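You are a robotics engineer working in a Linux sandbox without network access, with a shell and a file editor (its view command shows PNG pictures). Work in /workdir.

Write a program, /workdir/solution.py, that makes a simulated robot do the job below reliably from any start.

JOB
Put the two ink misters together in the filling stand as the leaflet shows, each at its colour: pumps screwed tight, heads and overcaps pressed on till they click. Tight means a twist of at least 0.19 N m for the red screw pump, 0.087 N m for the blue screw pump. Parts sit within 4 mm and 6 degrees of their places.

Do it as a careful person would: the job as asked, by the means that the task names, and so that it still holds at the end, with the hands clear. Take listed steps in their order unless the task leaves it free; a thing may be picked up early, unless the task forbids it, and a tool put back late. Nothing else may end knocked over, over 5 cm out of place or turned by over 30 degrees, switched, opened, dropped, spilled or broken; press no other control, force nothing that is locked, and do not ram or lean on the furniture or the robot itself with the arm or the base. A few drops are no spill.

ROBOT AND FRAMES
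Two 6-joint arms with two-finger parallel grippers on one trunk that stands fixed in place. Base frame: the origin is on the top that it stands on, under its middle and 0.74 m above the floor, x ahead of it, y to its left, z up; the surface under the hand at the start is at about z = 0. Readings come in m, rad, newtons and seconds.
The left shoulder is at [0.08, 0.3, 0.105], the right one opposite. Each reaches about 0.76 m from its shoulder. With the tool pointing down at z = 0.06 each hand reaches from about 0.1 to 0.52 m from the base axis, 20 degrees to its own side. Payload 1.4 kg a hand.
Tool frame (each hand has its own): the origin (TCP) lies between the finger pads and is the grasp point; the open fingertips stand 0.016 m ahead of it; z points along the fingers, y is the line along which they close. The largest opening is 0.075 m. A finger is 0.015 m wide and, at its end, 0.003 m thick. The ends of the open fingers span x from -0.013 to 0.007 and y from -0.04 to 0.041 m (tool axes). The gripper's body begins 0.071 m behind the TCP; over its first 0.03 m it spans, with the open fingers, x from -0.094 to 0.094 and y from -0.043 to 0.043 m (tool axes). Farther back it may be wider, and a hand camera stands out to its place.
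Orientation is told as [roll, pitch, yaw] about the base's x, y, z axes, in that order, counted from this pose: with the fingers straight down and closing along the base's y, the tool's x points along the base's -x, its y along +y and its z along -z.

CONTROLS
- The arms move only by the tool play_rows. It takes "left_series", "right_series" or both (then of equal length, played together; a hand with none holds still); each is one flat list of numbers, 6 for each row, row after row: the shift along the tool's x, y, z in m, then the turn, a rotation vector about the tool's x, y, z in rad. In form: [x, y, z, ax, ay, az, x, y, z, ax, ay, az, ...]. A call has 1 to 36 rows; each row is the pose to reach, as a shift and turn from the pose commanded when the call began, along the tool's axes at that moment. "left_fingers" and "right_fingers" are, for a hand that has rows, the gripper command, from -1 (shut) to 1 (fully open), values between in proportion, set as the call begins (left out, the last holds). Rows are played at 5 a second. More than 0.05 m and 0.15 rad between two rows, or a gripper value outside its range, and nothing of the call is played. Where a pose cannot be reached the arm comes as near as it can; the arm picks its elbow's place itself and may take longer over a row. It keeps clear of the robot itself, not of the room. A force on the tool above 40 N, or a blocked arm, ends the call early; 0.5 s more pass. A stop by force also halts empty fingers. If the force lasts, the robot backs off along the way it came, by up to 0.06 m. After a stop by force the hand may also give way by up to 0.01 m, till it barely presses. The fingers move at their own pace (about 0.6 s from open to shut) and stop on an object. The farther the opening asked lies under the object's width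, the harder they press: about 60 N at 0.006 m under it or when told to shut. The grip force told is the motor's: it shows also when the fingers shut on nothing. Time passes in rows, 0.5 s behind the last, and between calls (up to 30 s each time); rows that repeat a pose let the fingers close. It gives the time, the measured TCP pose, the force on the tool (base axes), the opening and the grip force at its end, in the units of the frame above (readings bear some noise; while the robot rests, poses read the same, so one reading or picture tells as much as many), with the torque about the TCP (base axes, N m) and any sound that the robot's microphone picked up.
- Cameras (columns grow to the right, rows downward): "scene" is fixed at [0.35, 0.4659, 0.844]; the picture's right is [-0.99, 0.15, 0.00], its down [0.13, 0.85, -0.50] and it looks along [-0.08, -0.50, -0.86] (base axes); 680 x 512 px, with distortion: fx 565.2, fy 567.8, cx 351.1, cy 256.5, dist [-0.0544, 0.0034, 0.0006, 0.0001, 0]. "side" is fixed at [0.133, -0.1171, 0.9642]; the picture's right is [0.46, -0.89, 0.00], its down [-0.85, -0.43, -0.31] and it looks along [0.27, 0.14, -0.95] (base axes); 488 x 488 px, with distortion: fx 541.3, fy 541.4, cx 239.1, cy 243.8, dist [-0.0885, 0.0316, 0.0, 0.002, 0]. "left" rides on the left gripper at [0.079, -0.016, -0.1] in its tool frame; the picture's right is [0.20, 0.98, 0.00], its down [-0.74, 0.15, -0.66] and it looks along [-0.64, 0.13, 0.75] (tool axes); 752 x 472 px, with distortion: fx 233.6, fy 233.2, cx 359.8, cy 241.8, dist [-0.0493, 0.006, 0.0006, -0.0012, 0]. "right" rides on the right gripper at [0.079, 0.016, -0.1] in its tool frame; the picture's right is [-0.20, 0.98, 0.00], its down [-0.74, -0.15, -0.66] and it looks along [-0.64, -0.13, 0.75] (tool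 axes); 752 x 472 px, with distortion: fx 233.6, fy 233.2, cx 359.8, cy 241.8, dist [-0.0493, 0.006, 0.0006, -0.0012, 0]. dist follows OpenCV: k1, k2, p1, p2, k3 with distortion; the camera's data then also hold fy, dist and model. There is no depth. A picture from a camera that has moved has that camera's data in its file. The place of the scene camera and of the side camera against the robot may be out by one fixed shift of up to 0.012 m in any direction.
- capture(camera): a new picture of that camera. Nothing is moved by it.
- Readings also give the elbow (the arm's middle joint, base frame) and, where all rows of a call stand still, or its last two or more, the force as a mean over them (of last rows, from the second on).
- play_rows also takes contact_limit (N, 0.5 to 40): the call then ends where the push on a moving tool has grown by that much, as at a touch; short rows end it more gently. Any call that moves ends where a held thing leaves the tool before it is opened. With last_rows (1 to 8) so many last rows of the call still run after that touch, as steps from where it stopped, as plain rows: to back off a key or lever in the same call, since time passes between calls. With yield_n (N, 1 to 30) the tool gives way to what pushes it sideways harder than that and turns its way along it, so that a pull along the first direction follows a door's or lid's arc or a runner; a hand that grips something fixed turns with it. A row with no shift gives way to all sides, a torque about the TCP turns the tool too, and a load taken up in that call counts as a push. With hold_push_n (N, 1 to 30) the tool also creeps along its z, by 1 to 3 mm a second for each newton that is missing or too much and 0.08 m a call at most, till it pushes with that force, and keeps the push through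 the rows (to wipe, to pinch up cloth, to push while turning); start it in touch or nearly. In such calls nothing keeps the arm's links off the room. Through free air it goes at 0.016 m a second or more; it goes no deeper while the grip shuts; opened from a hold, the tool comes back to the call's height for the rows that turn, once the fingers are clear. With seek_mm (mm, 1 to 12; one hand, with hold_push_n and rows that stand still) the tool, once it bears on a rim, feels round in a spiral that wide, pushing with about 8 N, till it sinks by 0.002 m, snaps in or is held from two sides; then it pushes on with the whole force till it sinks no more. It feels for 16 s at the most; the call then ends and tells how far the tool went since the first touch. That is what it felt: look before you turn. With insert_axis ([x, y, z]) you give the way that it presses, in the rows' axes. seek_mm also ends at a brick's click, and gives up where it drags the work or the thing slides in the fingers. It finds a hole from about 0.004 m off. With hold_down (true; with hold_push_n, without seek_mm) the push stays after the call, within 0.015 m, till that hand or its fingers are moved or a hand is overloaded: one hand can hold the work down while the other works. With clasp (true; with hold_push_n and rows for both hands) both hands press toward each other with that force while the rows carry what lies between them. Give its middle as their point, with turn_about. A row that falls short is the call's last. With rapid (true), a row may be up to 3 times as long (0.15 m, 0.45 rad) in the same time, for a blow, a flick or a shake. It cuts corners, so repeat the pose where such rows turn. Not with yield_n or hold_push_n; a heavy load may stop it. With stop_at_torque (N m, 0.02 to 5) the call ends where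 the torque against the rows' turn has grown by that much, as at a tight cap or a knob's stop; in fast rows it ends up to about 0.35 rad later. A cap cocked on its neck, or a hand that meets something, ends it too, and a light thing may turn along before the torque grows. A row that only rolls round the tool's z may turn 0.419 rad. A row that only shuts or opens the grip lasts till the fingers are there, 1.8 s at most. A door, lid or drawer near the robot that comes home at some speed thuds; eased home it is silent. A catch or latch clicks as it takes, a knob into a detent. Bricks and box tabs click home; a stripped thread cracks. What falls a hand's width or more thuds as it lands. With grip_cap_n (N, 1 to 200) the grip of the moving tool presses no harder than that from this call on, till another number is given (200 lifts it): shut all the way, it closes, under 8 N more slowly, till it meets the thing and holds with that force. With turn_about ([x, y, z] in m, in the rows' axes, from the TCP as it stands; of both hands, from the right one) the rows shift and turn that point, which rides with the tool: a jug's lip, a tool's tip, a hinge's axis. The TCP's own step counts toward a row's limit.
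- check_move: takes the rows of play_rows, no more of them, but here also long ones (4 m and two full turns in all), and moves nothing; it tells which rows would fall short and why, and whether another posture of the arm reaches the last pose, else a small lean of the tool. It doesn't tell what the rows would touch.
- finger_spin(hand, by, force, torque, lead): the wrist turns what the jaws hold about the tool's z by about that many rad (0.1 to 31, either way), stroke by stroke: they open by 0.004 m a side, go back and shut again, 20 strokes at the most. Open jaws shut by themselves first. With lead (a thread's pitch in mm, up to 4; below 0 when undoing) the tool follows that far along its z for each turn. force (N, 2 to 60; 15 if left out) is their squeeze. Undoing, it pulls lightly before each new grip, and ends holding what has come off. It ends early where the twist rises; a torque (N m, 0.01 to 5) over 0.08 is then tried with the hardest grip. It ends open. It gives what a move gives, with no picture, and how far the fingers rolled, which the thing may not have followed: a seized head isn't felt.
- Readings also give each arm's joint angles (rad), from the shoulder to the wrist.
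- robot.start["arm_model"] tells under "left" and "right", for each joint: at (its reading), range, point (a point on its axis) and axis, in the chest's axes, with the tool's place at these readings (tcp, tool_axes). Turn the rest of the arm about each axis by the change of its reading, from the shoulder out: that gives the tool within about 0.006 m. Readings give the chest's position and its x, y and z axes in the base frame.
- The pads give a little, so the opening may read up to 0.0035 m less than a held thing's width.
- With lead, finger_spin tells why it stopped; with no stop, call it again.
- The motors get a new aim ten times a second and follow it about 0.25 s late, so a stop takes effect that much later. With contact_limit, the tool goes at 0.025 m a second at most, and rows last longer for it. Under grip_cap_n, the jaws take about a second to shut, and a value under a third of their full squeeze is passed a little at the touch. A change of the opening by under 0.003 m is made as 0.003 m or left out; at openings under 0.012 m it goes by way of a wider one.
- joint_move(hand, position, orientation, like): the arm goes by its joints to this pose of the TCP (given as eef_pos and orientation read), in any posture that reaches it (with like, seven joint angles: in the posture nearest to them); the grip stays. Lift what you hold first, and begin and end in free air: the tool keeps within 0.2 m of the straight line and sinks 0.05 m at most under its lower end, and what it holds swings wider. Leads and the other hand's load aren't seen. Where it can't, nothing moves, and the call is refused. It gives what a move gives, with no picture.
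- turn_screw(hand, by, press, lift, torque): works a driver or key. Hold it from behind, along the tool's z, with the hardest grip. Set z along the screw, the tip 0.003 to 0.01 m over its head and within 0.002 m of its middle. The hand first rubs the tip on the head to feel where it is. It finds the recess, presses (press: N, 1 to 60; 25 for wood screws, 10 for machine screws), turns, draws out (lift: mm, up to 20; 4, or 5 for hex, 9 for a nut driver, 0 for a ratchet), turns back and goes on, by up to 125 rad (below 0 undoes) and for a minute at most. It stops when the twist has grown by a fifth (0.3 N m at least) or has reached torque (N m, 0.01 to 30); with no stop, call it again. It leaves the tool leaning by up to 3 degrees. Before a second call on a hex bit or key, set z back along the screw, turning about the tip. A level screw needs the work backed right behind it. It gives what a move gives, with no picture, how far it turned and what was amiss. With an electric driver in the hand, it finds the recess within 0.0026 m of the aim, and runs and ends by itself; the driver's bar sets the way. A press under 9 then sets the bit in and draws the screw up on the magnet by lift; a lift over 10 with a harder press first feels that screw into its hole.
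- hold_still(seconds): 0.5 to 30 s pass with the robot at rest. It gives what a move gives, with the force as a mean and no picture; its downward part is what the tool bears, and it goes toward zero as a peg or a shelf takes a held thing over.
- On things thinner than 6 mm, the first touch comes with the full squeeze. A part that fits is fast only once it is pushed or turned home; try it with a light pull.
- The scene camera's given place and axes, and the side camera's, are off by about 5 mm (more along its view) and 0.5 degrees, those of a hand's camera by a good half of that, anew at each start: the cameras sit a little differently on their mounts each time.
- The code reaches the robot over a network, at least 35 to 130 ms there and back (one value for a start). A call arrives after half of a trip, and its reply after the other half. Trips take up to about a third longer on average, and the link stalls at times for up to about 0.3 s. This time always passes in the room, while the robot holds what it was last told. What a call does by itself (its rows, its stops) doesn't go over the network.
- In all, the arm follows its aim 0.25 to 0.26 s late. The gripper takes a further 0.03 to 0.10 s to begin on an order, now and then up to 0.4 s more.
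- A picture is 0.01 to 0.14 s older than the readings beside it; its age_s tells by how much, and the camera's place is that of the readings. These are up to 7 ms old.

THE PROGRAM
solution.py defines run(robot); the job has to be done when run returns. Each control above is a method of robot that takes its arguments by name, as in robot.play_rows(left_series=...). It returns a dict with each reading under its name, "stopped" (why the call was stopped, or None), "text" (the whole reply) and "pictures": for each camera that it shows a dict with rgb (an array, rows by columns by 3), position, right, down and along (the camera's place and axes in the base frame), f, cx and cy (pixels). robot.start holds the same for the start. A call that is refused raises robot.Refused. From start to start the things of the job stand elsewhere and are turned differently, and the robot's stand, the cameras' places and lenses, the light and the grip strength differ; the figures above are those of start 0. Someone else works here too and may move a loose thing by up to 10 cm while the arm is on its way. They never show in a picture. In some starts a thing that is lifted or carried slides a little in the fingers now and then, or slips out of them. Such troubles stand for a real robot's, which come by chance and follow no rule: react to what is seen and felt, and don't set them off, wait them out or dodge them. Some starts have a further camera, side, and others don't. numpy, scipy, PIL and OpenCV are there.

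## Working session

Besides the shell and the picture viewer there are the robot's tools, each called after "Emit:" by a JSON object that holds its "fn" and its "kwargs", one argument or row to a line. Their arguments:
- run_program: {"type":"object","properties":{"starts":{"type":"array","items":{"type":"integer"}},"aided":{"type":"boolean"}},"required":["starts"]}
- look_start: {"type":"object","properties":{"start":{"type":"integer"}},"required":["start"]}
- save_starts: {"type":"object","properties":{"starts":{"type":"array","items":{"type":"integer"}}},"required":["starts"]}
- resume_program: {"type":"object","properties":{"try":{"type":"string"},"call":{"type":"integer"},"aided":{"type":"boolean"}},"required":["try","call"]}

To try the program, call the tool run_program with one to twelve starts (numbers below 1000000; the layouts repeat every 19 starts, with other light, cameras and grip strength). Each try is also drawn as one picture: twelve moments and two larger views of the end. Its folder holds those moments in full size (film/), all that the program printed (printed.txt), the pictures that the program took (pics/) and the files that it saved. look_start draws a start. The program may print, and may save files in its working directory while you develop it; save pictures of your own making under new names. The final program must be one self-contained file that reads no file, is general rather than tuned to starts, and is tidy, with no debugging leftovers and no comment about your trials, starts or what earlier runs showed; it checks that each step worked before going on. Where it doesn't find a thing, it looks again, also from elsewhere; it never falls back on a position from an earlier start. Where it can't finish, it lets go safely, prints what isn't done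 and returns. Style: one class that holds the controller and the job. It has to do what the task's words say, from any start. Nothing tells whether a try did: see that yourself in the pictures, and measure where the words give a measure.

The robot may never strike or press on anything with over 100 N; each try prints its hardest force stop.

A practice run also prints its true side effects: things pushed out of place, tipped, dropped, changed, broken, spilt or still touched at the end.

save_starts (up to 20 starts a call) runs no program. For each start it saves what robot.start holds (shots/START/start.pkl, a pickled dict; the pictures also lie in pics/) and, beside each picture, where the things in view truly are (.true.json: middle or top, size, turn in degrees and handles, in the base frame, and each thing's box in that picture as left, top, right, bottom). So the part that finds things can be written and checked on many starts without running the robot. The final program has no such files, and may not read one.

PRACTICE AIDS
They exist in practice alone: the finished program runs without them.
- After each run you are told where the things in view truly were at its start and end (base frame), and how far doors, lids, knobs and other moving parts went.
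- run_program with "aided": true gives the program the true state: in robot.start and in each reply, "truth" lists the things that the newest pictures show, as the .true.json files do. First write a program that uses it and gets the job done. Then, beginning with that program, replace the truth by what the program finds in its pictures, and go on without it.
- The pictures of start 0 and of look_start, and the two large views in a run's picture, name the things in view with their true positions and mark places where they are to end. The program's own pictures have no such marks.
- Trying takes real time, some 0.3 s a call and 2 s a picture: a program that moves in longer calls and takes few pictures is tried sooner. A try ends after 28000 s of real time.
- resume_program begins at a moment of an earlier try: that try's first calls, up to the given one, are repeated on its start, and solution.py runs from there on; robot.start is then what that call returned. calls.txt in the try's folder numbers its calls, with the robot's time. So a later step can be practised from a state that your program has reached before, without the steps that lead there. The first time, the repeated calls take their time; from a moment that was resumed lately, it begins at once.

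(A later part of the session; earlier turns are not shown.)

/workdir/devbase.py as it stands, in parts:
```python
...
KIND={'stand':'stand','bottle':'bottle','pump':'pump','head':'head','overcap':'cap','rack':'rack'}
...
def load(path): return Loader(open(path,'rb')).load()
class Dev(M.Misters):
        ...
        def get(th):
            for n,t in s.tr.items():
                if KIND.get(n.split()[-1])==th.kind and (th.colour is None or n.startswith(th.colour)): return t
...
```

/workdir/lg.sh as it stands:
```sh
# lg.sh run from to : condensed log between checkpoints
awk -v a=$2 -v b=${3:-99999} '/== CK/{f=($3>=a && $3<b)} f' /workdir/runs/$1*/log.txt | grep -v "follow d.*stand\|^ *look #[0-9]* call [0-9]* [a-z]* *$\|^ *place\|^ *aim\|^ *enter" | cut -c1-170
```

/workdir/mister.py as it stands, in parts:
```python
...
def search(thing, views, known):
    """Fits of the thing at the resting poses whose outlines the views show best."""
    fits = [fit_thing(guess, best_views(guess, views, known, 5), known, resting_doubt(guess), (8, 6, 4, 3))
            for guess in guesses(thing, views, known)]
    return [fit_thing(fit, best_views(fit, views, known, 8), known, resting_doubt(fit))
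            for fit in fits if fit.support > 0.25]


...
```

View /workdir/runs/046_start26/film.png

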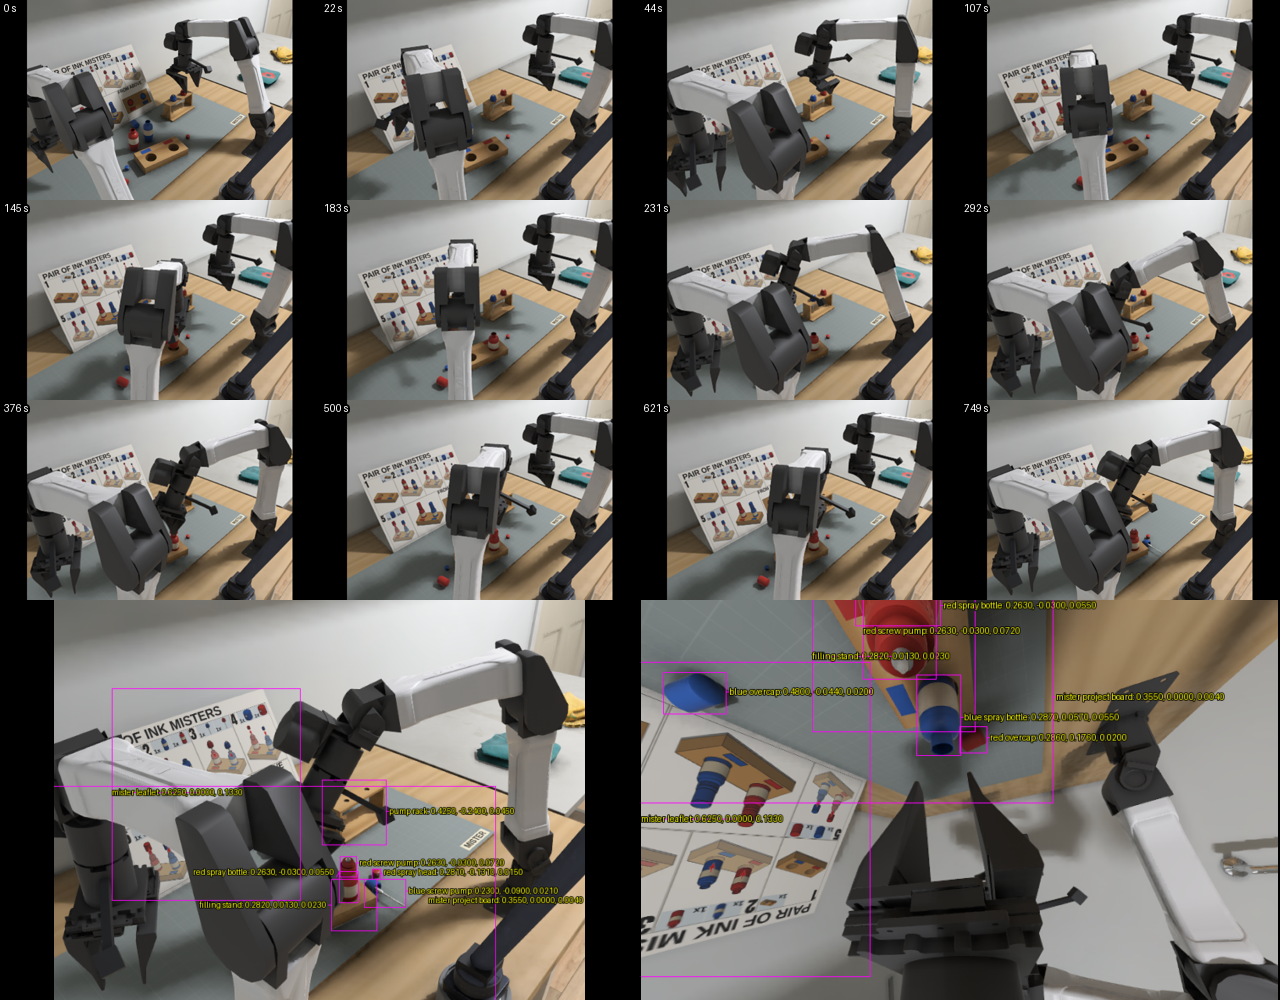

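```bash
cd /workdir && sh lg.sh 046_start20 503 545; echo; sh lg.sh 046_start20 111 240 | grep -v "follow d\|glide"
```

```text
== CK 503 t=1298 real 1516 blue head
put
  DROP ('head', 'blue') carry 0.91 p [303.5  69.9 160.2] l10 F [-0.7  0.4 -0.8] Mz 0.0 op 13.2 g31
  grip 505 left 0.026 p [302.9  69.8 160.5] l10 F [ 0.1 -0.4 -0.8] Mz -0.01 op 26.2 g0
  grip 506 left 0 20 p [302.9  70.6 160.6] l10 F [ 1.3 -0.2 -0.7] Mz -0.04 op 0.0 g13
!!  dropped
recover
 release
  grip 507 left 0.03 p [302.8  70.4 160.6] l10 F [-0.1  0.3 -0.6] Mz 0.01 op 30.0 g0
== CK 507 t=1307 real 1524 blue head
look_at [303.9  69.4 147.3]
 fly 509 left . p [295.6  75.3 203.5] l33 F [ 0.7 -1.2  1.2] Mz 0.07 op 30.0 g0
 look #138 call 510 left  ['blue head']
look_at [303.2  67.1 121.2]
 fly 511 left . p [294.7  67.4 174.9] l34 F [-1.2  2.1 -1.4] Mz -0.01 op 30.0 g0
found blue head [303.   67.3 114.6] t0.0 TRUE [303.2  67.2 115.5] t0 y22
press_home blue_head
 grip 513 left 0 20 p [295.7  67.1 176.4] l34 F [-1.4  0.7 -1. ] Mz 0.01 op 0.0 g15
 fly 514 left . p [295.9  72.1 172.8] l19 F [-1.9  1.1 -1.8] Mz 0.03 op 0.0 g16
  follow d [-0.1  0.2  0. ] sup 0.71 blue bottle [302.6  67.3  12. ] t0.1 TRUE [303.2  67.2  12. ] t0 y91
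  glide 516 err [-1.1  0.5 -2.2] p [300.7  68.6 149.1] l20 F [ 1.7 -1.4  0.8] Mz -0.02 op 0.0 g16
  follow d [0.1 0.1 0. ] sup 0.75 blue bottle [302.7  67.4  12. ] t0.1 TRUE [303.2  67.2  12. ] t0 y91
 swing 520 left [ 7.  0. 16.] 0.01018 p [303.6  67.7 145.6] l19 F [-2.3  0.6  3. ] Mz -0.03 op 0.0 g16
 push 521 left . 10 p [302.6  68.2 144. ] l19 F [ 0.  -0.3 11.7] Mz 0.0 op 0.0 g16
 push 522 left . 16 p [300.7  68.1 142.9] l18 F [-0.5 -0.9 17.7] Mz -0.02 op 0.0 g16
 push 523 left . 22 p [299.2  69.8 138.8] l18 F [-0.1  0.7 23.2] Mz -0.02 op 0.0 g16
 push 524 left . 28 p [298.5  70.6 136.9] l17 F [-0.1 -1.1 27. ] Mz 0.0 op 0.0 g16
 push 525 left . 33 p [298.2  70.9 136.3] l17 F [ 1.  -1.  33.9] Mz 0.0 op 0.0 g15
 push 526 left . 0 p [303.3  67.3 146.2] l20 F [0.5 0.1 2.7] Mz 0.0 op 0.0 g15
 glide 527 err [ 0.5  0.9 -1.7] p [303.8  68.2 172.3] l20 F [-2.3  1.7 -1.7] Mz -0.01 op 0.0 g16
 grip 528 left 0.05 p [303.   68.  172.3] l19 F [-1.3  1.8 -1.5] Mz 0.04 op 50.2 g0
 follow d [ 0.1 -0.1  0. ] sup 0.73 blue bottle [302.8  67.3  12. ] t0.1 TRUE [303.2  67.2  12. ] t0 y92
 inspect sup 0.79/30 blue head [302.9  67.4 115.5] t0.0 TRUE [304.2  67.2 115.5] t0 y22 
!!  the blue head doesn't click
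recover
== CK 529 t=1352 real 1570 blue head
look_at [302.   68.1 123.9]
 fly 530 left . p [302.8  75.4 177.3] l33 F [ 1.5 -0.8  2. ] Mz 0.04 op 50.2 g0
found blue head [303.5  67.2 114.9] t0.0 TRUE [304.2  67.2 115.5] t0 y22
press_home blue_head
 grip 532 left 0 20 p [302.5  74.9 177.4] l34 F [ 1.9 -1.1  1.4] Mz 0.02 op 0.0 g28
 fly 533 left . p [301.9  70.5 175.9] l21 F [-1.5  1.1 -1.6] Mz -0.03 op 0.0 g28
  follow d [-0.  -0.1  0. ] sup 0.71 blue bottle [302.8  67.2  12. ] t0.1 TRUE [303.2  67.2  12. ] t0 y92
  glide 535 err [0.7 0.5 2.1] p [303.6  67.9 153.5] l22 F [ 1.4 -0.4  1.5] Mz -0.02 op 0.0 g28
  follow d [0.1 0.2 0. ] sup 0.75 blue bottle [302.8  67.4  12. ] t0.1 TRUE [303.2  67.2  12. ] t0 y92
 swing 538 left [ 7.  0. 16.] 0.009404 p [302.9  66.4 145.9] l21 F [-0.8  1.   3. ] Mz 0.03 op 0.0 g28
 push 539 left . 10 p [302.1  66.1 144.5] l21 F [ 0.8 -1.7 14.7] Mz 0.03 op 0.0 g28
  [540 play_rows] None ['heard: snap']
 push 540 left . 16 p [301.7  66.6 142.5] l21 F [ 0.6 -0.9 16.5] Mz 0.04 op 0.0 g27
 push 541 left . 0 p [303.1  65.5 145.4] l21 F [-0.4 -0.2  1.1] Mz 0.0 op 0.0 g28
 glide 542 err [ 0.1  0.6 -0.1] p [303.2  66.  174.2] l21 F [-1.2  1.5 -0.8] Mz 0.03 op 0.0 g28
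 grip 543 left 0.05 p [302.6  66.6 174.3] l21 F [-1.7  1.8 -1.4] Mz 0.0 op 50.5 g0
 follow d [-0.1 -0.1  0. ] sup 0.72 blue bottle [302.7  67.3  12. ] t0.1 TRUE [303.2  67.2  12. ] t0 y92
 inspect sup 0.81/29 blue head [302.8  67.4 114.2] t0.0 TRUE [303.2  67.2 114.5] t0 y22 
== CK 544 t=1383 real 1601 red cap
tell_ends red_cap
 look_at [353.3 252.8  21. ] [-398.8  800.6  447.2]
  fly 545 left . p [331.1 303.9 144.6] l34 F [ 1.9 -0.1  0.6] Mz -0.02 op 50.5 g0
 follow d [-2.7 -0.9 -0. ] sup 0.89 red cap [365.3 222.4  21. ] t90.0 TRUE [371.8 243.5  20. ] t90 y-152

== CK 111 t=258 real 387 red pump
put
  DROP ('pump', 'red') carry 0.86 p [325.6 -24.6 236.1] l26 F [ 0.9 -0.1  1.1] Mz -0.06 op 25.9 g16
   [113 play_rows] None ['heard: thud']
  grip 113 right 0.039 p [326.8 -22.6 232.1] l26 F [-0.6 -0.3  0.1] Mz 0.02 op 38.9 g0
  grip 114 right 0 20 p [326.7 -22.4 232.1] l26 F [-1.1  0.3 -0.7] Mz 0.02 op 0.0 g0
!!  dropped
recover
 release
  grip 115 right 0.043 p [326.7 -22.7 231.8] l26 F [0.4 0.6 0.2] Mz 0.0 op 42.7 g0
== CK 115 t=268 real 397 red pump
look_at [328.4 -21.  225.8]
 fly 117 right . p [324.8 -24.8 278. ] l34 F [1.4 0.2 0.5] Mz -0.01 op 42.7 g0
 look #39 call 118 right  ['red pump']
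look_at [325.5 -20.1  94.7]
 fly 119 right . p [ 257.3 -369.3  166.6] l4 F [-0.7  0.7  0.3] Mz -0.03 op 42.7 g0
 fly 120 left . p [297.7  -4.2 179.7] l33 F [ 1.7 -1.9  0.7] Mz -0.02 op 50.2 g0
look_at [275.1 -35.3  26.8]
 fly 122 left . p [255.6 350.1 171.4] l4 F [ 0.  -0.4  0.9] Mz 0.0 op 50.2 g0
 fly 123 right . p [222.4 -49.7 144.9] l33 F [0.7 2.1 0.8] Mz 0.01 op 42.7 g0
sweep
 fly 125 right . p [ 257.7 -368.2  166.3] l4 F [ 0.5  1.  -0.8] Mz -0.05 op 42.7 g0
 fly 126 left . p [270.4 309.8 167.3] l4 F [-2.5  0.3 -0.8] Mz 0.0 op 50.2 g0
 look #42 call 127 left  ['red pump']
 fly 128 left . p [245.8 290.2 174.6] l6 F [ 0.7 -0.2  0.6] Mz 0.0 op 50.2 g0
 fly 130 left . p [219.  256.6 172.9] l7 F [ 1.3 -0.4  2.3] Mz 0.05 op 50.2 g0
 fly 132 left . p [207.3 164.7 164.9] l3 F [-1.   1.3 -1.8] Mz -0.03 op 50.2 g0
 fly 134 left . p [287.5 153.7 174.2] l14 F [-2.4  1.4 -2. ] Mz 0.04 op 50.2 g0
 fly 136 left . p [368.6 206.1 163.5] l10 F [-2.3  0.1 -0.8] Mz 0.04 op 50.2 g0
 fly 138 left . p [356.5 289.9 171.6] l17 F [ 1.7 -0.5  0.8] Mz 0.0 op 50.2 g0
 fly 140 left . p [262.9 345.7 166.9] l5 F [ 0.7 -1.1  0. ] Mz -0.03 op 50.2 g0
 fly 142 left . p [261.9 345.6 166.9] l5 F [1.3 0.3 0.3] Mz 0.01 op 50.2 g0
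 fly 143 right . p [ 271.4 -330.2  163.2] l2 F [-1.1 -0.3 -1.1] Mz 0.04 op 42.7 g0
 fly 145 right . p [ 247.4 -309.2  168.5] l5 F [0.7 0.5 1.4] Mz 0.03 op 42.7 g0
 fly 147 right . p [ 217.5 -279.3  169.3] l6 F [1.1 0.  0.8] Mz 0.0 op 42.7 g0
 fly 149 right . p [ 209.  -184.8  159.7] l1 F [-1.  -0.9 -1.4] Mz 0.01 op 42.7 g0
 fly 151 right . p [ 285.5 -176.3  169.1] l12 F [-2.7 -0.2 -0.3] Mz -0.02 op 42.7 g0
 fly 153 right . p [ 366.7 -229.   159.6] l10 F [-2.  -1.1 -1.6] Mz 0.0 op 42.7 g0
 fly 155 right . p [ 354.3 -311.   167.1] l16 F [ 1.4 -0.2  1.6] Mz 0.02 op 42.7 g0
 fly 157 right . p [ 260.2 -364.2  162.3] l3 F [ 1.2 -0.1  0.2] Mz 0.07 op 42.7 g0
found red pump [282.7 -42.1  25.2] t106.7 TRUE [297.1 -26.8  27.5] t121 y-51
pick red_pump
 nudge red_pump
  grip 159 right 0 20 p [ 258.6 -364.8  162.1] l3 F [1.4 0.1 1. ] Mz 0.0 op 0.0 g16
  fly 160 right . p [266.6  -1.2  70.1] l42 F [ 0.2 -0.1  0.9] Mz 0.04 op 0.0 g15
== CK 169 t=394 real 534 red pump
look_at [279.7 -32.8  20.1]
 fly 170 right . p [ 252.1 -368.7  159.8] l2 F [-0.3 -0.1  0.3] Mz -0.03 op 0.0 g16
 fly 171 left . p [277.1  28.3 143.8] l33 F [-1.   1.5 -1.2] Mz 0.01 op 50.2 g0
 look #59 call 172 left  ['red pump']
look_at [288.6 -62.6  13.1]
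 fly 173 left . p [277.  -50.6 150.1] l18 F [-2.   2.5 -0.5] Mz -0.06 op 50.2 g0
found red pump [283.7 -40.1  22. ] t96.7 TRUE [295.  -18.3  21. ] t90 y16
pick red_pump
 nudge red_pump
  grip 175 left 0 20 p [278.  -51.5 151.1] l18 F [-0.3 -0.1  0.7] Mz -0.02 op 0.0 g12
  fly 176 left . p [259.8  37.5  73.3] l26 F [ 0.7 -0.5  1.1] Mz 0.01 op 0.0 g13
== CK 184 t=448 real 588 red pump
look_at [288.  -51.8  20.7]
 fly 185 left . p [314.8  -5.5 145.5] l33 F [-2.8  2.1 -1. ] Mz 0.01 op 0.0 g13
 look #62 call 186 left  ['red pump']
look_at [288.  -51.8  20.7]
 fly 187 left . p [263.5 348.1 165.2] l5 F [ 1.6 -0.5  0.9] Mz -0.04 op 0.0 g13
 fly 188 right . p [241.2 -77.8 144.8] l34 F [-0.1  1.3 -0.4] Mz 0.05 op 0.0 g16
found red pump [291.2 -54.7  23.5] t104.8 TRUE [304.  -36.2  25.3] t114 y10
pick red_pump
 nudge red_pump
  grip 190 right 0 20 p [241.3 -77.7 144.5] l34 F [1.4 0.2 1. ] Mz 0.03 op 0.0 g15
  fly 191 right . p [307.1 -84.1  75. ] l26 F [-0.4  0.5 -0.1] Mz 0.01 op 0.0 g15
== CK 200 t=506 real 640 red pump
look_at [291.9 -65.4  19.4]
 fly 201 right . p [295.8 -84.  151.6] l17 F [-0.8 -1.9 -0.5] Mz 0.01 op 0.0 g16
 look #65 call 202 right  ['red pump']
look_at [291.9 -65.4  19.4]
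 fly 203 right . p [ 260.2 -364.5  165.4] l4 F [ 2.4 -0.2  1.9] Mz 0.03 op 0.0 g15
 fly 204 left . p [265.1 -19.4 147.3] l35 F [-0.6  0.8  0.2] Mz 0.0 op 0.0 g13
found red pump [264.  -28.9  21.6] t92.5 TRUE [283.4 -15.7  21. ] t90 y-10
pick red_pump
 grip 206 right 0.035 p [ 259.5 -365.   165.2] l4 F [0.8 0.5 1.7] Mz 0.04 op 35.1 g0
 fly 207 left . p [259.1 347.  163.2] l4 F [ 0.8  0.  -0.4] Mz 0.0 op 0.0 g13
 fly 208 right . p [264.3 -46.8 116.5] l42 F [0.5 0.1 1.3] Mz -0.03 op 35.1 g0
 grip 215 right 0 18 p [262.5 -46.3  28.1] l42 F [ 0.7 -0.3  3.2] Mz 0.03 op 26.2 g14
== CK 217 t=548 real 680 red pump
put
 fly 218 right . p [321.  -17.9 200.6] l50 F [0.1 0.2 0.1] Mz -0.03 op 26.2 g14
   hold sup 0.66 0.63 0.61 0.61 0.60 /59 red pump [328.5 -20.3 183.2] t1.9 TRUE [329.4 -19.4 183.5] t3 y149
   hold sup 0.67 0.62 0.64 0.62 0.58 /56 red pump [327.  -18.9 167.7] t1.0 TRUE [328.2 -18.2 168.5] t4 y149
  swing 225 right [-57.9   0.9  55.9] 0.01572 p [320.2 -13.6 171.8] l52 F [ 0.3 -0.3  0.2] Mz -0.03 op 26.2 g14
   hold sup 0.62 0.61 0.63 0.63 0.61 /57 red pump [327.5 -16.8 154.5] t1.2 TRUE [328.2 -16.2 155.5] t4 y149
   hold sup 0.63 0.61 0.61 0.64 0.66 /50 red pump [326.6 -18.  102.6] t1.0 TRUE [327.2 -17.2 103.5] t4 y149
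  swing 233 right [-8.8  0.8 16.4] 0.009568 p [319.6 -15.2 114. ] l52 F [-0.7 -1.9 -0.2] Mz 0.01 op 26.2 g14
  push 234 right . 7 p [318.3 -15.1 109.5] l51 F [0.  1.6 8.5] Mz 0.0 op 25.9 g16
  push 235 right . 0 p [320.7 -16.4 112. ] l52 F [-0.7  0.3  0.5] Mz -0.01 op 25.9 g15
 release
  grip 237 right 0.043 p [320.7 -16.4 112. ] l52 F [-0.9  1.1 -0.1] Mz -0.02 op 42.9 g0
 inspect sup 0.47/20 red pump [327.4 -19.9  94.9] t0.5 TRUE [329.2 -18.8  94.5] t0 y149 REL 0
!!  the red pump isn't seen on its place
recover
== CK 239 t=612 real 762 red pump
look_at [536.6 -47.1  94.2]
 fly 240 right . p [530.1 -55.2 138.3] l32 F [4.5 1.9 1.5] Mz 0.0 op 42.9 g0
look_at [586.4  87.6  93.4]
 fly 242 right . p [ 258.9 -364.   166.2] l4 F [1.2 0.7 1.1] Mz -0.04 op 42.9 g0
 fly 243 left . p [579.8  91.  157.5] l35 F [-2.5  1.2 -0.7] Mz -0.02 op 0.0 g13
look_at [566.2 -49.3  64.2]
 fly 245 left . p [260.  345.6 165. ] l4 F [2.5 0.2 0.7] Mz 0.06 op 0.0 g13
 fly 246 right . p [528.7 -58.9 159. ] l34 F [-3.3 -3.1 -2.9] Mz 0.04 op 42.9 g0
sweep
 fly 248 right . p [ 258.4 -368.7  165.1] l3 F [1.9 0.1 0.5] Mz -0.02 op 42.9 g0
 fly 249 left . p [271.1 308.6 165.5] l4 F [-2.2  1.  -1.6] Mz -0.02 op 0.0 g13
 look #81 call 250 left  ['red pump']
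 fly 251 left . p [248.2 287.6 173.3] l6 F [ 0.7 -0.1  1.3] Mz -0.03 op 0.0 g13
 fly 253 left . p [219.9 257.1 171.4] l7 F [0.4 0.4 2.2] Mz -0.02 op 0.0 g13
 fly 255 left . p [208.9 162.  162.9] l2 F [-1.3  1.  -1.5] Mz -0.02 op 0.0 g12
 fly 257 left . p [288.1 153.8 174.6] l13 F [-1.7  0.8 -0.9] Mz 0.03 op 0.0 g13
 fly 259 left . p [368.8 206.6 163.6] l10 F [-1.8  0.5 -1.3] Mz 0.01 op 0.0 g13
 fly 261 left . p [356.9 290.8 168.5] l17 F [ 2.9 -0.2  1.7] Mz 0.01 op 0.0 g13
 fly 263 left . p [262.7 344.6 164.1] l5 F [ 1.  -0.1  0.8] Mz 0.02 op 0.0 g13
 fly 265 left . p [262.2 344.6 164.2] l5 F [ 1.2 -0.5  0.5] Mz -0.02 op 0.0 g13
 fly 266 right . p [ 269.4 -331.3  164.1] l2 F [-1.9 -1.3 -1.5] Mz 0.05 op 42.9 g0
 fly 268 right . p [ 248.5 -308.9  171.6] l5 F [ 1.6 -0.1  1.3] Mz 0.0 op 42.9 g0
 fly 270 right . p [ 216.1 -279.1  171.4] l6 F [1.1 0.2 0.7] Mz -0.01 op 42.9 g0
 fly 272 right . p [ 208.4 -184.5  163.8] l1 F [-0.4 -1.7 -1.3] Mz 0.03 op 42.9 g0
 fly 274 right . p [ 285.6 -175.8  172.6] l12 F [-2.6 -0.1 -2.2] Mz -0.01 op 42.9 g0
 fly 276 right . p [ 366.5 -227.8  162.4] l10 F [-2.1 -0.9 -0.8] Mz 0.0 op 42.9 g0
 fly 278 right . p [ 352.2 -309.9  168.7] l16 F [1.6 0.3 0.5] Mz 0.02 op 42.9 g0
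 fly 280 right . p [ 262.1 -363.7  164.4] l4 F [ 1.9 -0.4  1.5] Mz 0.05 op 42.9 g0
found red pump [328.8 -19.3  95.7] t0.1 TRUE [329.2 -18.8  94.5] t0 y149
screw red_pump
 grip 282 right 0.046 p [ 261.4 -363.8  164.3] l3 F [1.4 0.5 0.8] Mz -0.02 op 45.9 g0
 fly 283 right . p [327.3 -24.9 164.9] l15 F [-2.1 -2.4 -1.9] Mz -0.03 op 45.9 g0
 inspect sup 0.81/42 red pump [328.8 -19.5  95.8] t0.1 TRUE [329.2 -18.8  94.5] t0 y149 REL 0
  grip 288 right 0 30 p [328.8 -20.1 127.4] l15 F [-0.8  1.2 -0.5] Mz 0.0 op 18.6 g26
  push 289 right . 8 p [328.7 -20.3 125.7] l15 F [0.5 1.4 9. ] Mz -0.02 op 18.6 g26
  push 291 right . 0 p [328.2 -18.6 125.7] l14 F [0.  0.8 1.7] Mz 0.0 op 18.6 g26
  grip 292 right 0.046 p [328.  -18.4 126. ] l14 F [ 0.9  1.4 -0.1] Mz -0.04 op 45.6 g0
 stroke 293 right red_pump . 8 -> [0.05] p [330.3 -21.6 135. ] l15 F [-2.2 -2.7 -1.7] Mz -0.01 op 45.6 g0
 inspect sup 0.83/47 red pump [328.7 -19.6  94.5] t0.1 TRUE [328.2 -18.8  93.5] t0 y22 REL -121
  grip 297 right 0 30 p [329.9 -20.1 126.6] l15 F [ 0.1  0.2 -0.1] Mz -0.02 op 18.6 g26
  push 298 right . 8 p [329.6 -20.2 125.4] l15 F [-0.2  0.8  8.2] Mz -0.01 op 18.6 g26
  push 300 right . 0 p [328.1 -20.1 125.6] l14 F [0.  0.5 1. ] Mz 0.0 op 18.6 g26
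  grip 301 right 0.046 p [327.5 -19.5 125.5] l14 F [-0.7 -0.5  0.1] Mz -0.06 op 45.6 g0
 stroke 302 right red_pump . 8 -> [0.04] p [331.1 -22.3 133.6] l15 F [-1.6 -2.5 -1.6] Mz -0.02 op 45.6 g0
 inspect sup 0.83/46 red pump [328.6 -19.5  93.5] t0.1 TRUE [328.2 -18.8  92.5] t0 y-105 REL 117
  grip 307 right 0 30 p [328.7 -20.7 127.1] l15 F [-0.7 -0.5 -0.5] Mz -0.02 op 18.6 g26
  push 308 right . 8 p [328.5 -20.6 125.3] l15 F [-0.3  0.2  9.6] Mz 0.0 op 18.6 g26
  push 310 right . 0 p [328.2 -19.5 126.1] l14 F [-0.9  1.   1.6] Mz -0.02 op 18.6 g26
  grip 311 right 0.046 p [328.1 -19.4 126.1] l14 F [-0.6 -0.2  0.4] Mz -0.05 op 46.4 g0
 stroke 312 right red_pump . 8 -> [0.08] p [330.1 -22.1 130. ] l15 F [-3.7 -2.4 -0.5] Mz 0.0 op 46.4 g0
 inspect sup 0.80/44 red pump [328.5 -19.6  92.2] t0.1 TRUE [328.2 -18.8  91.5] t0 y130 REL -4
  grip 318 right 0 30 p [327.1 -19.  126.6] l15 F [-0.8 -1.3  0.4] Mz 0.02 op 18.1 g26
  push 319 right . 8 p [327.8 -19.5 125.1] l15 F [ 1.2  1.  11.4] Mz -0.03 op 18.1 g26
  push 321 right . 0 p [327.9 -19.3 125.1] l15 F [ 0.6 -1.8  1.1] Mz -0.02 op 18.1 g26
  grip 322 right 0.046 p [328.1 -19.2 125.4] l15 F [-1.1 -1.3  0. ] Mz -0.01 op 46.2 g0
 stroke 323 right red_pump . 8 -> [0.07] p [329.3 -22.1 129.4] l15 F [-2.6 -1.8 -1.5] Mz -0.02 op 46.2 g0
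 inspect sup 0.78/45 red pump [328.4 -19.5  91.3] t0.1 TRUE [328.2 -18.8  90.5] t0 y4 REL -125
  grip 329 right 0 200 p [328.6 -20.2 122.9] l15 F [-0.1 -0.8  0.2] Mz 0.0 op 18.1 g52
  push 330 right . 32.9 p [324.6 -18.7 113. ] l14 F [ 0.8  0.4 30.7] Mz 0.0 op 18.1 g52
  push 334 right . 0 p [327.3 -19.  121.4] l15 F [-0.9 -0.8  4.5] Mz 0.0 op 18.1 g52
  grip 335 right 0.046 p [325.9 -20.3 119.3] l14 F [-0.1 -0.5  0.2] Mz 0.03 op 46.2 g0
 stroke 336 right red_pump . 32.9 -> [0.04, 0.08, 0.05] p [327.  -20.7 128.4] l15 F [-2.4 -2.6 -1.1] Mz -0.04 op 46.2 g0
 inspect sup 0.77/44 red pump [327.7 -19.6  90.3] t0.1 TRUE [327.2 -18.8  89.5] t0 y-122 REL 114
  grip 340 right 0 200 p [326.7 -19.6 123.1] l15 F [-0.8  0.7  0.3] Mz 0.0 op 18.6 g52
  push 341 right . 32.9 p [324.2 -20.  112.9] l14 F [-0.5  0.1 30.5] Mz 0.0 op 18.6 g52
  push 345 right . 0 p [326.7 -18.7 121.5] l15 F [1.4 1.2 4.6] Mz -0.06 op 18.6 g52
  grip 346 right 0.046 p [326.2 -19.4 120.6] l15 F [0.6 0.1 1. ] Mz -0.03 op 45.6 g0
 stroke 347 right red_pump . 32.9 -> [0.03, 0.03, 0.4] p [326.5 -20.6 129. ] l15 F [-0.6 -2.1 -1.3] Mz -0.03 op 45.6 g0
 inspect sup 0.78/44 red pump [326.3 -19.8  89.8] t0.1 TRUE [326.2 -18.8  88.5] t0 y114 REL 6
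  grip 352 right 0 200 p [325.3 -19.6 121.8] l15 F [0.1 0.7 0. ] Mz 0.02 op 18.6 g52
  push 353 right . 32.9 p [322.  -19.6 111.4] l14 F [ 0.4  0.  30.3] Mz -0.02 op 18.6 g52
  push 357 right . 0 p [326.  -18.7 120.8] l15 F [0.6 1.5 6.3] Mz -0.04 op 18.6 g52
  grip 358 right 0.046 p [324.1 -21.3 116.9] l15 F [ 0.3 -0.5  0.9] Mz -0.04 op 45.6 g0
 stroke 359 right red_pump . 32.9 -> [0.39, 0.37, 0.31] p [325.6 -21.  126.4] l15 F [-2.5 -2.5 -1.3] Mz -0.03 op 45.6 g0
 inspect sup 0.78/43 red pump [326.1 -20.1  89.6] t0.0 TRUE [326.2 -19.8  88.5] t0 y-9 REL 0
```

```bash
cd /workdir && sh lg.sh 046_start22 54 160 | grep -v "follow d\|glide"; for s in 19 20 21 22 23 24 25; do echo start $s; grep -A14 "DROP (" runs/046_start$s/log.txt | grep "DROP\|found" | cut -c1-130; done
```

```text
== CK 54 t=117 real 209 red bottle
put
  DROP ('bottle', 'red') carry 0.69 p [322.2 -33.3 145. ] l21 F [-1.9  2.8 -2.1] Mz 0.04 op 33.0 g17
  grip 56 left 0.046 p [321.2 -33.3 145.1] l21 F [-2.5  2.3 -2. ] Mz 0.04 op 46.0 g0
  grip 57 left 0 20 p [321.3 -33.6 145.5] l21 F [-2.2  2.  -1.6] Mz 0.01 op 0.0 g35
!!  dropped
recover
 release
  grip 58 left 0.05 p [321.5 -33.8 145.8] l21 F [-2.2  1.6 -0.9] Mz 0.04 op 50.3 g0
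== CK 58 t=127 real 216 red bottle
look_at [323.3 -35.5 148.9]
 fly 60 left . p [319.6 -28.6 201.7] l33 F [ 1.9 -0.5  0.3] Mz -0.02 op 50.3 g0
 look #22 call 61 left  ['red bottle', 'blue cap']
look_at [437.5  59.6  17. ]
 fly 62 left . p [258.5 360.6 168.5] l4 F [-0.1 -0.3  0.3] Mz 0.04 op 50.3 g0
 fly 63 right . p [411.7   8.8 139.8] l34 F [0.8 1.1 0.4] Mz 0.0 op 75.0 g0
found red bottle [369.2  80.2  25. ] t90.0 TRUE [424.6 106.3  25.8] t91 y-111
look_at [ 392.7 -127.9   21. ]
 fly 65 right . p [ 345.  -151.8  141.4] l33 F [1.5 0.8 1.3] Mz 0.03 op 75.0 g0
found blue cap [ 408.1 -128.2   21. ] t90.0 TRUE [ 394.2 -112.4   20. ] t90 y-90
pick red_bottle
 nudge red_bottle
  grip 67 right 0 20 p [ 345.9 -152.   140.8] l34 F [0.8 0.4 0.9] Mz 0.03 op 0.8 g0
  fly 68 right . p [448.4  18.7  80.8] l26 F [ 0.1 -1.1  1.3] Mz 0.01 op 0.8 g0
== CK 78 t=200 real 280 red bottle
look_at [429.4  59.3  25. ]
 fly 79 right . p [ 259.7 -356.1  165.7] l4 F [1.5 0.4 1.1] Mz -0.02 op 0.8 g0
 fly 80 left . p [426.1 119.3 146.8] l33 F [-3.3  1.6 -2.5] Mz 0.03 op 50.3 g0
 look #26 call 81 left  ['red bottle']
look_at [419.3  97.6  25. ]
 fly 82 left . p [367.3  98.3 142.8] l33 F [ 2.7 -0.7  1. ] Mz -0.04 op 50.3 g0
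found red bottle [357.3 111.   25. ] t90.0 TRUE [407.8 144.   25.8] t91 y-103
pick red_bottle
 nudge red_bottle
  grip 84 right 0 20 p [ 259.  -356.6  165.1] l4 F [1.  0.3 0.5] Mz 0.02 op 0.8 g0
  fly 85 left . p [260.3 361.7 165.4] l3 F [1.6 0.3 1.4] Mz 0.02 op 50.3 g0
  fly 86 right . p [446.5  57.5  64.9] l42 F [2.3 1.3 0.9] Mz 0.0 op 0.8 g0
== CK 94 t=255 real 334 red bottle
look_at [419.5  97.1  25. ]
 fly 95 right . p [420.6  45.7 132.6] l34 F [ 0.   0.6 -1. ] Mz 0.05 op 0.8 g0
 look #29 call 96 right  ['red bottle']
look_at [418.  124.6  25. ]
 fly 97 right . p [ 260.6 -355.3  166.3] l4 F [ 1.7 -0.3  0.3] Mz 0.01 op 0.8 g0
 fly 98 left . p [372.4 153.7 153.2] l35 F [-0.3  0.2  0.9] Mz 0.01 op 50.3 g0
found red bottle [355.8 138.   25. ] t90.0 TRUE [405.4 171.3  25.8] t91 y-101
pick red_bottle
 nudge red_bottle
  grip 100 left 0 20 p [372.7 152.4 151. ] l35 F [-0.6  0.7  0.6] Mz -0.01 op 0.0 g6
  fly 101 left . p [425.  159.3  75. ] l25 F [ 0.4 -0.4  1.4] Mz 0.02 op 0.0 g6
== CK 112 t=328 real 402 red bottle
look_at [418.1 124.1  25. ]
 fly 113 left . p [419.4 175.3 141.8] l33 F [ 3.1 -0.5  1.1] Mz 0.01 op 0.0 g6
 look #32 call 114 left  ['red bottle']
look_at [403.5  83.7  17. ]
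 fly 115 left . p [352.6  67.9 135.7] l33 F [ 0.8 -2.2  0.7] Mz -0.03 op 0.0 g6
found red bottle [352.5 133.1  25. ] t90.0 TRUE [412.  141.5  25.8] t91 y-127
pick red_bottle
 grip 117 right 0.042 p [ 257.2 -356.6  165.3] l4 F [ 1.1 -0.1  1. ] Mz -0.02 op 41.8 g0
 fly 118 left . p [261.2 360.8 168.3] l4 F [ 1.1 -1.4  1.1] Mz 0.02 op 0.0 g5
 fly 119 right . p [399.4  97.6  94.8] l15 F [-3.6 -3.  -0.9] Mz -0.01 op 41.8 g0
 grip 130 right 0 20 p [400.4 100.1  28.9] l15 F [ 1.3  1.5 -0.3] Mz -0.01 op 33.4 g17
== CK 132 t=388 real 471 red bottle
put
 set_aside
  fly 133 right . p [ 249.2 -208.8   88.4] l9 F [ 0.6 -0.3  0.6] Mz 0.05 op 33.4 g17
  hold sup 0.75 /88 red bottle [ 301.2 -236.4   83.2] t89.1 TRUE [ 242.3 -253.5   83.2] t89 y61
  hold sup 0.75 /92 red bottle [ 302.1 -241.5   45. ] t89.8 TRUE [ 242.7 -258.1   46. ] t90 y60
  release
   grip 140 right 0.05 p [ 251.4 -211.6   29. ] l10 F [-0.1  0.1  1.3] Mz -0.03 op 50.4 g0
== CK 141 t=424 real 533 red bottle
look_at [ 244.7 -209.4   25.2]
 fly 142 right . p [ 235.9 -223.2  159. ] l16 F [1.5 0.7 2.1] Mz -0.03 op 50.4 g0
 look #41 call 143 right  ['red bottle']
look_at [ 246.1 -207.2   25. ]
 fly 144 right . p [ 253.8 -354.5  162.1] l4 F [-0.8 -0.1 -1.8] Mz 0.05 op 50.4 g0
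 fly 145 left . p [ 245.1 -147.7  151.1] l34 F [-0.7  2.5 -1.2] Mz 0.01 op 0.0 g6
found red bottle [ 301.3 -238.9   25. ] t90.0 TRUE [ 243.3 -255.5   25.8] t91 y61
pick red_bottle
 grip 147 left 0.05 p [ 245.4 -149.6  152.1] l34 F [-1.   2.8 -0.6] Mz -0.01 op 50.0 g0
!!  the left arm has no free way
recover
== CK 147 t=440 real 552 red bottle
pick red_bottle
 grip 148 right 0.05 p [ 254.3 -355.3  163.7] l4 F [-0.9  0.4 -1.3] Mz -0.01 op 50.4 g0
 fly 149 left . p [261.5 355.9 167.2] l4 F [ 0.6 -0.1  1.2] Mz 0.0 op 50.0 g0
 fly 150 right . p [ 246.7 -207.8   85.3] l49 F [0.6 0.  1.4] Mz 0.02 op 50.4 g0
 grip 157 right 0 20 p [ 246.2 -208.3   25.2] l50 F [ 0.1 -0.4  1.5] Mz 0.03 op 34.6 g17
== CK 159 t=469 real 582 red bottle
put
 fly 160 right . p [282.6 -72.7 136.4] l41 F [-0.4  0.3  1.4] Mz 0.02 op 34.6 g17
   hold SLID [-0.4 -0.8 -0.5] [ 0.2 -0.   0.1] sup 0.76 /51 red bottle [283.  -71.7  74.6] t1.2 TRUE [283.8 -71.5  73. ] t1 y-149
   hold sup 0.82 /51 red bottle [280.5 -69.6  44.5] t1.4 TRUE [280.8 -70.5  43. ] t1 y-148
  swing 166 right [-39.6   0.1  47.2] 0.01449 p [280.3 -71.2  92.5] l40 F [ 0.1 -1.6 -0.9] Mz -0.02 op 34.6 g17
 push 169 right . 3 p [279.7 -70.9  75.1] l40 F [0.3 1.6 3.9] Mz 0.0 op 34.6 g18
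 push 170 right . 0 p [280.8 -71.8  76. ] l41 F [-0.2 -0.1  0.1] Mz 0.02 op 34.6 g18
 release
  grip 171 right 0.05 p [280.9 -71.8  76.1] l40 F [ 0.2  0.5 -0.5] Mz 0.0 op 50.5 g0
 inspect sup 0.88/60 red bottle [279.3 -72.9  12. ] t0.0 TRUE [279.1 -72.8  12. ] t0 y-148 
start 19
 DROP ('bottle', 'red') lift 0.74 p [ 315.9 -104.9  110.1] l20 F [-0.3  0.7 -1.3] Mz -0.01 op 34.3 g17
found red bottle [ 315.  -105.8    8. ] t0.0 TRUE [ 315.2 -106.1    8. ] t0 y78
  DROP ('head', 'red') carry 0.36 p [333.1 -16.2 139.2] l13 F [ 2.3 -2.3  1.8] Mz -0.01 op 13.3 g27
  DROP ('cap', 'red') carry 0.41 p [359.9 196.3 161.6] l36 F [ 1.  -1.6  1.9] Mz -0.03 op 24.1 g12
start 20
  DROP ('pump', 'red') carry 0.86 p [325.6 -24.6 236.1] l26 F [ 0.9 -0.1  1.1] Mz -0.06 op 25.9 g16
  DROP ('head', 'blue') carry 0.91 p [303.5  69.9 160.2] l10 F [-0.7  0.4 -0.8] Mz 0.0 op 13.2 g31
found blue head [303.   67.3 114.6] t0.0 TRUE [303.2  67.2 115.5] t0 y22
 DROP ('cap', 'blue') lift 0.93 p [445.7 -46.6  72.1] l30 F [-0.3 -0.3 -0.8] Mz 0.01 op 25.1 g8
found blue cap [438.4 -40.3  21. ] t90.0 TRUE [459.9 -39.7  20. ] t90 y-134
start 21
  DROP ('pump', 'red') carry 0.67 p [334.5  19.3 235. ] l30 F [-1.6 -3.  -2.3] Mz 0.03 op 25.7 g15
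  DROP ('pump', 'blue') carry 0.86 p [240.2  87.3 236.7] l32 F [-1.2 -1.9 -1.1] Mz -0.01 op 26.1 g16
  DROP ('head', 'blue') carry 0.83 p [254.5 113.8 161.5] l11 F [-1.1  1.9 -1. ] Mz -0.06 op 13.0 g28
start 22
  DROP ('bottle', 'red') carry 0.69 p [322.2 -33.3 145. ] l21 F [-1.9  2.8 -2.1] Mz 0.04 op 33.0 g17
 DROP ('bottle', 'blue') lift 0.84 p [385.3 197.4 119.3] l20 F [ 0.8  0.  -1.5] Mz 0.02 op 33.5 g17
found blue bottle [385.9 196.2   8. ] t0.0 TRUE [386.1 196.2   8. ] t0 y165
  DROP ('pump', 'red') carry 1.00 p [276.9 -79.3 197.6] l18 F [2.5 1.4 1. ] Mz -0.01 op 26.3 g16
start 23
  DROP ('bottle', 'red') carry 0.22 p [404.7 299.4 137.8] l20 F [-0.5 -0.2 -0.2] Mz -0.04 op 33.6 g16
found red bottle [404.  298.9   8. ] t0.0 TRUE [404.1 299.1   8. ] t0 y-67
 DROP ('head', 'red') lift 0.78 p [262.  -67.8  53.2] l10 F [-0.4 -0.6 -1.2] Mz 0.01 op 13.4 g31
  DROP ('cap', 'red') carry 0.44 p [349.3 247.1 126.6] l24 F [ 1.4 -1.6  0.6] Mz 0.01 op 24.2 g15
found red cap [405.5 219.8  21. ] t90.0 TRUE [413.3 199.9  20.7] t89 y68
start 24
  DROP ('head', 'red') carry 0.71 p [378.9 -44.5 159.5] l29 F [ 0.9 -2.7  2.6] Mz 0.07 op 13.1 g27
 DROP ('cap', 'red') lift 0.58 p [438.7 243.6  54.9] l10 F [-0.1 -0.3 -1.3] Mz 0.0 op 25.3 g11
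found red cap [427.6 229.8  21. ] t90.0 TRUE [450.1 233.4  20. ] t90 y146
 DROP ('cap', 'blue') lift 0.56 p [407.6 -75.4  56.7] l40 F [ 0.   1.1 -2. ] Mz -0.05 op 24.1 g14
found blue cap [428.4 -82.   21. ] t90.0 TRUE [414.6 -65.5  20. ] t90 y-95
start 25
 DROP ('bottle', 'red') lift 0.92 p [454.   21.  126.4] l30 F [-2.   1.6 -2. ] Mz 0.0 op 33.2 g17
found red bottle [455.   23.2   8. ] t0.0 TRUE [455.1  23.1   8. ] t0 y-137
 DROP ('cap', 'red') lift 0.96 p [317.2 174.4  72.1] l10 F [ 0.1 -0.3 -1.9] Mz 0.02 op 24.5 g8
   DROP ('cap', 'blue') carry 0.67 p [ 324.6 -148.3  147.9] l3 F [1.  0.6 0.3] Mz 0.0 op 24.8 g13
```

```bash
cd /workdir && grep -c "DROP (" runs/046*/log.txt; cat > /tmp/scan.py <<'E'
import sys,glob,re,pickle
sys.path.insert(0,'/workdir')
from devbase import *
class L(pickle.Unpickler):
    def persistent_load(s,pid): return None
for run in sorted(glob.glob('/workdir/runs/04[3-6]*')):
    last={}; heldrecent={}
    for f in sorted(glob.glob(run+'/ck/v*.pkl'),key=lambda f:int(re.search(r'v(\d+)\.pkl',f)[1])):
        d=L(open(f,'rb')).load(); v=d['view']
        h=d['held'] and (d['held'].thing.colour,d['held'].thing.kind)
        if h: heldrecent[h]=v.number
        for t in v.truth or []:
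            n=t['name']; k=KIND.get(n.split()[-1])
            if not k: continue
            c=np.array(t['centre']); key=(n.split()[0],k)
            if n in last and np.linalg.norm(c-last[n][0])>0.012 and heldrecent.get(key,-9)<last[n][1]-0:
                print(run[-11:],n,'view',last[n][1],v.number,'call',v.n,(last[n][0]*1000).round(),(c*1000).round(),'tool',(v.tool[0]*1000).round(),h)
            last[n]=(c,v.number)
E
python3 /tmp/scan.py | head -60
```

```text
runs/046_start19/log.txt:3
runs/046_start20/log.txt:3
runs/046_start21/log.txt:3
runs/046_start22/log.txt:3
runs/046_start23/log.txt:3
runs/046_start24/log.txt:3
runs/046_start25/log.txt:3
runs/046_start26/log.txt:2
044_start15 blue overcap view 163 164 call 570 [ 292. -150.   20.] [ 233. -146.   21.] tool [ 283. -150.   78.] None
/044_start9 red overcap view 194 195 call 629 [298. 274.  20.] [249. 325.  21.] tool [301. 272.  80.] None
/044_start9 red overcap view 195 196 call 631 [249. 325.  21.] [228. 342.  21.] tool [235. 323. 156.] None
045_start18 blue overcap view 110 111 call 439 [392. -19.  20.] [406. -39.  20.] tool [406. -82. 142.] None
045_start18 blue overcap view 122 123 call 477 [ 277. -136.   20.] [ 267. -107.   21.] tool [ 289. -142.   80.] None
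045_start18 blue overcap view 123 124 call 481 [ 267. -107.   21.] [247. -46.  20.] tool [ 290. -139.   58.] None
046_start19 red spray head view 102 103 call 384 [349. -39.  15.] [370. -51.  15.] tool [325. -13. 176.] None
046_start19 red overcap view 128 129 call 470 [364. 292.  21.] [467. 235.  20.] tool [357. 202. 210.] None
046_start20 red screw pump view 38 39 call 118 [ 425. -223.   66.] [293.  -6.  36.] tool [325. -24. 278.] None
046_start20 red screw pump view 58 59 call 172 [293.  -6.  36.] [284. -13.  21.] tool [277.  28. 144.] None
046_start20 red screw pump view 61 62 call 186 [284. -13.  21.] [294. -29.  32.] tool [315.  -5. 145.] None
046_start20 red screw pump view 64 65 call 202 [294. -29.  32.] [272.  -3.  21.] tool [296. -85. 152.] None
046_start20 blue spray head view 137 138 call 510 [380. 203.  15.] [308.  77. 122.] tool [296.  75. 203.] None
046_start21 red screw pump view 39 40 call 119 [ 425. -173.   66.] [356. -43.  21.] tool [327.  35. 287.] None
046_start21 blue screw pump view 68 69 call 260 [ 425. -106.   66.] [247.  91.  78.] tool [235. 106. 281.] None
046_start21 blue spray head view 91 92 call 369 [289. 206.  16.] [259. 113.  45.] tool [245. 117. 204.] None
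046_start22 red spray bottle view 21 22 call 61 [451. 160.  51.] [414.  66.  25.] tool [319. -29. 201.] None
046_start22 blue overcap view 21 22 call 61 [397. -45.  21.] [ 399. -128.   20.] tool [319. -29. 201.] None
046_start22 red spray bottle view 25 26 call 81 [414.  66.  25.] [403. 102.  25.] tool [426. 120. 147.] None
046_start22 red spray bottle view 28 29 call 96 [403. 102.  25.] [402. 129.  25.] tool [422.  46. 132.] None
046_start22 red spray bottle view 31 32 call 114 [402. 129.  25.] [391. 107.  25.] tool [419. 175. 142.] None
046_start22 red screw pump view 70 71 call 246 [ 425. -273.   66.] [285. -73.  78.] tool [274. -80. 247.] None
046_start23 red overcap view 108 109 call 410 [331. 306.  21.] [414. 214.  21.] tool [343. 243. 170.] None
046_start24 red overcap view 18 19 call 48 [355. 173.  21.] [429. 233.  20.] tool [314. 215.  71.] None
046_start24 red spray head view 77 78 call 322 [ 374. -131.   15.] [378. -59.  15.] tool [377. -44. 185.] None
046_start25 blue overcap view 133 134 call 520 [389. -52.  21.] [ 327. -109.   20.] tool [ 317. -154.  193.] None
046_start26 blue screw pump view 80 81 call 288 [ 425. -207.   66.] [230. -90.  21.] tool [367. -55. 245.] None
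```

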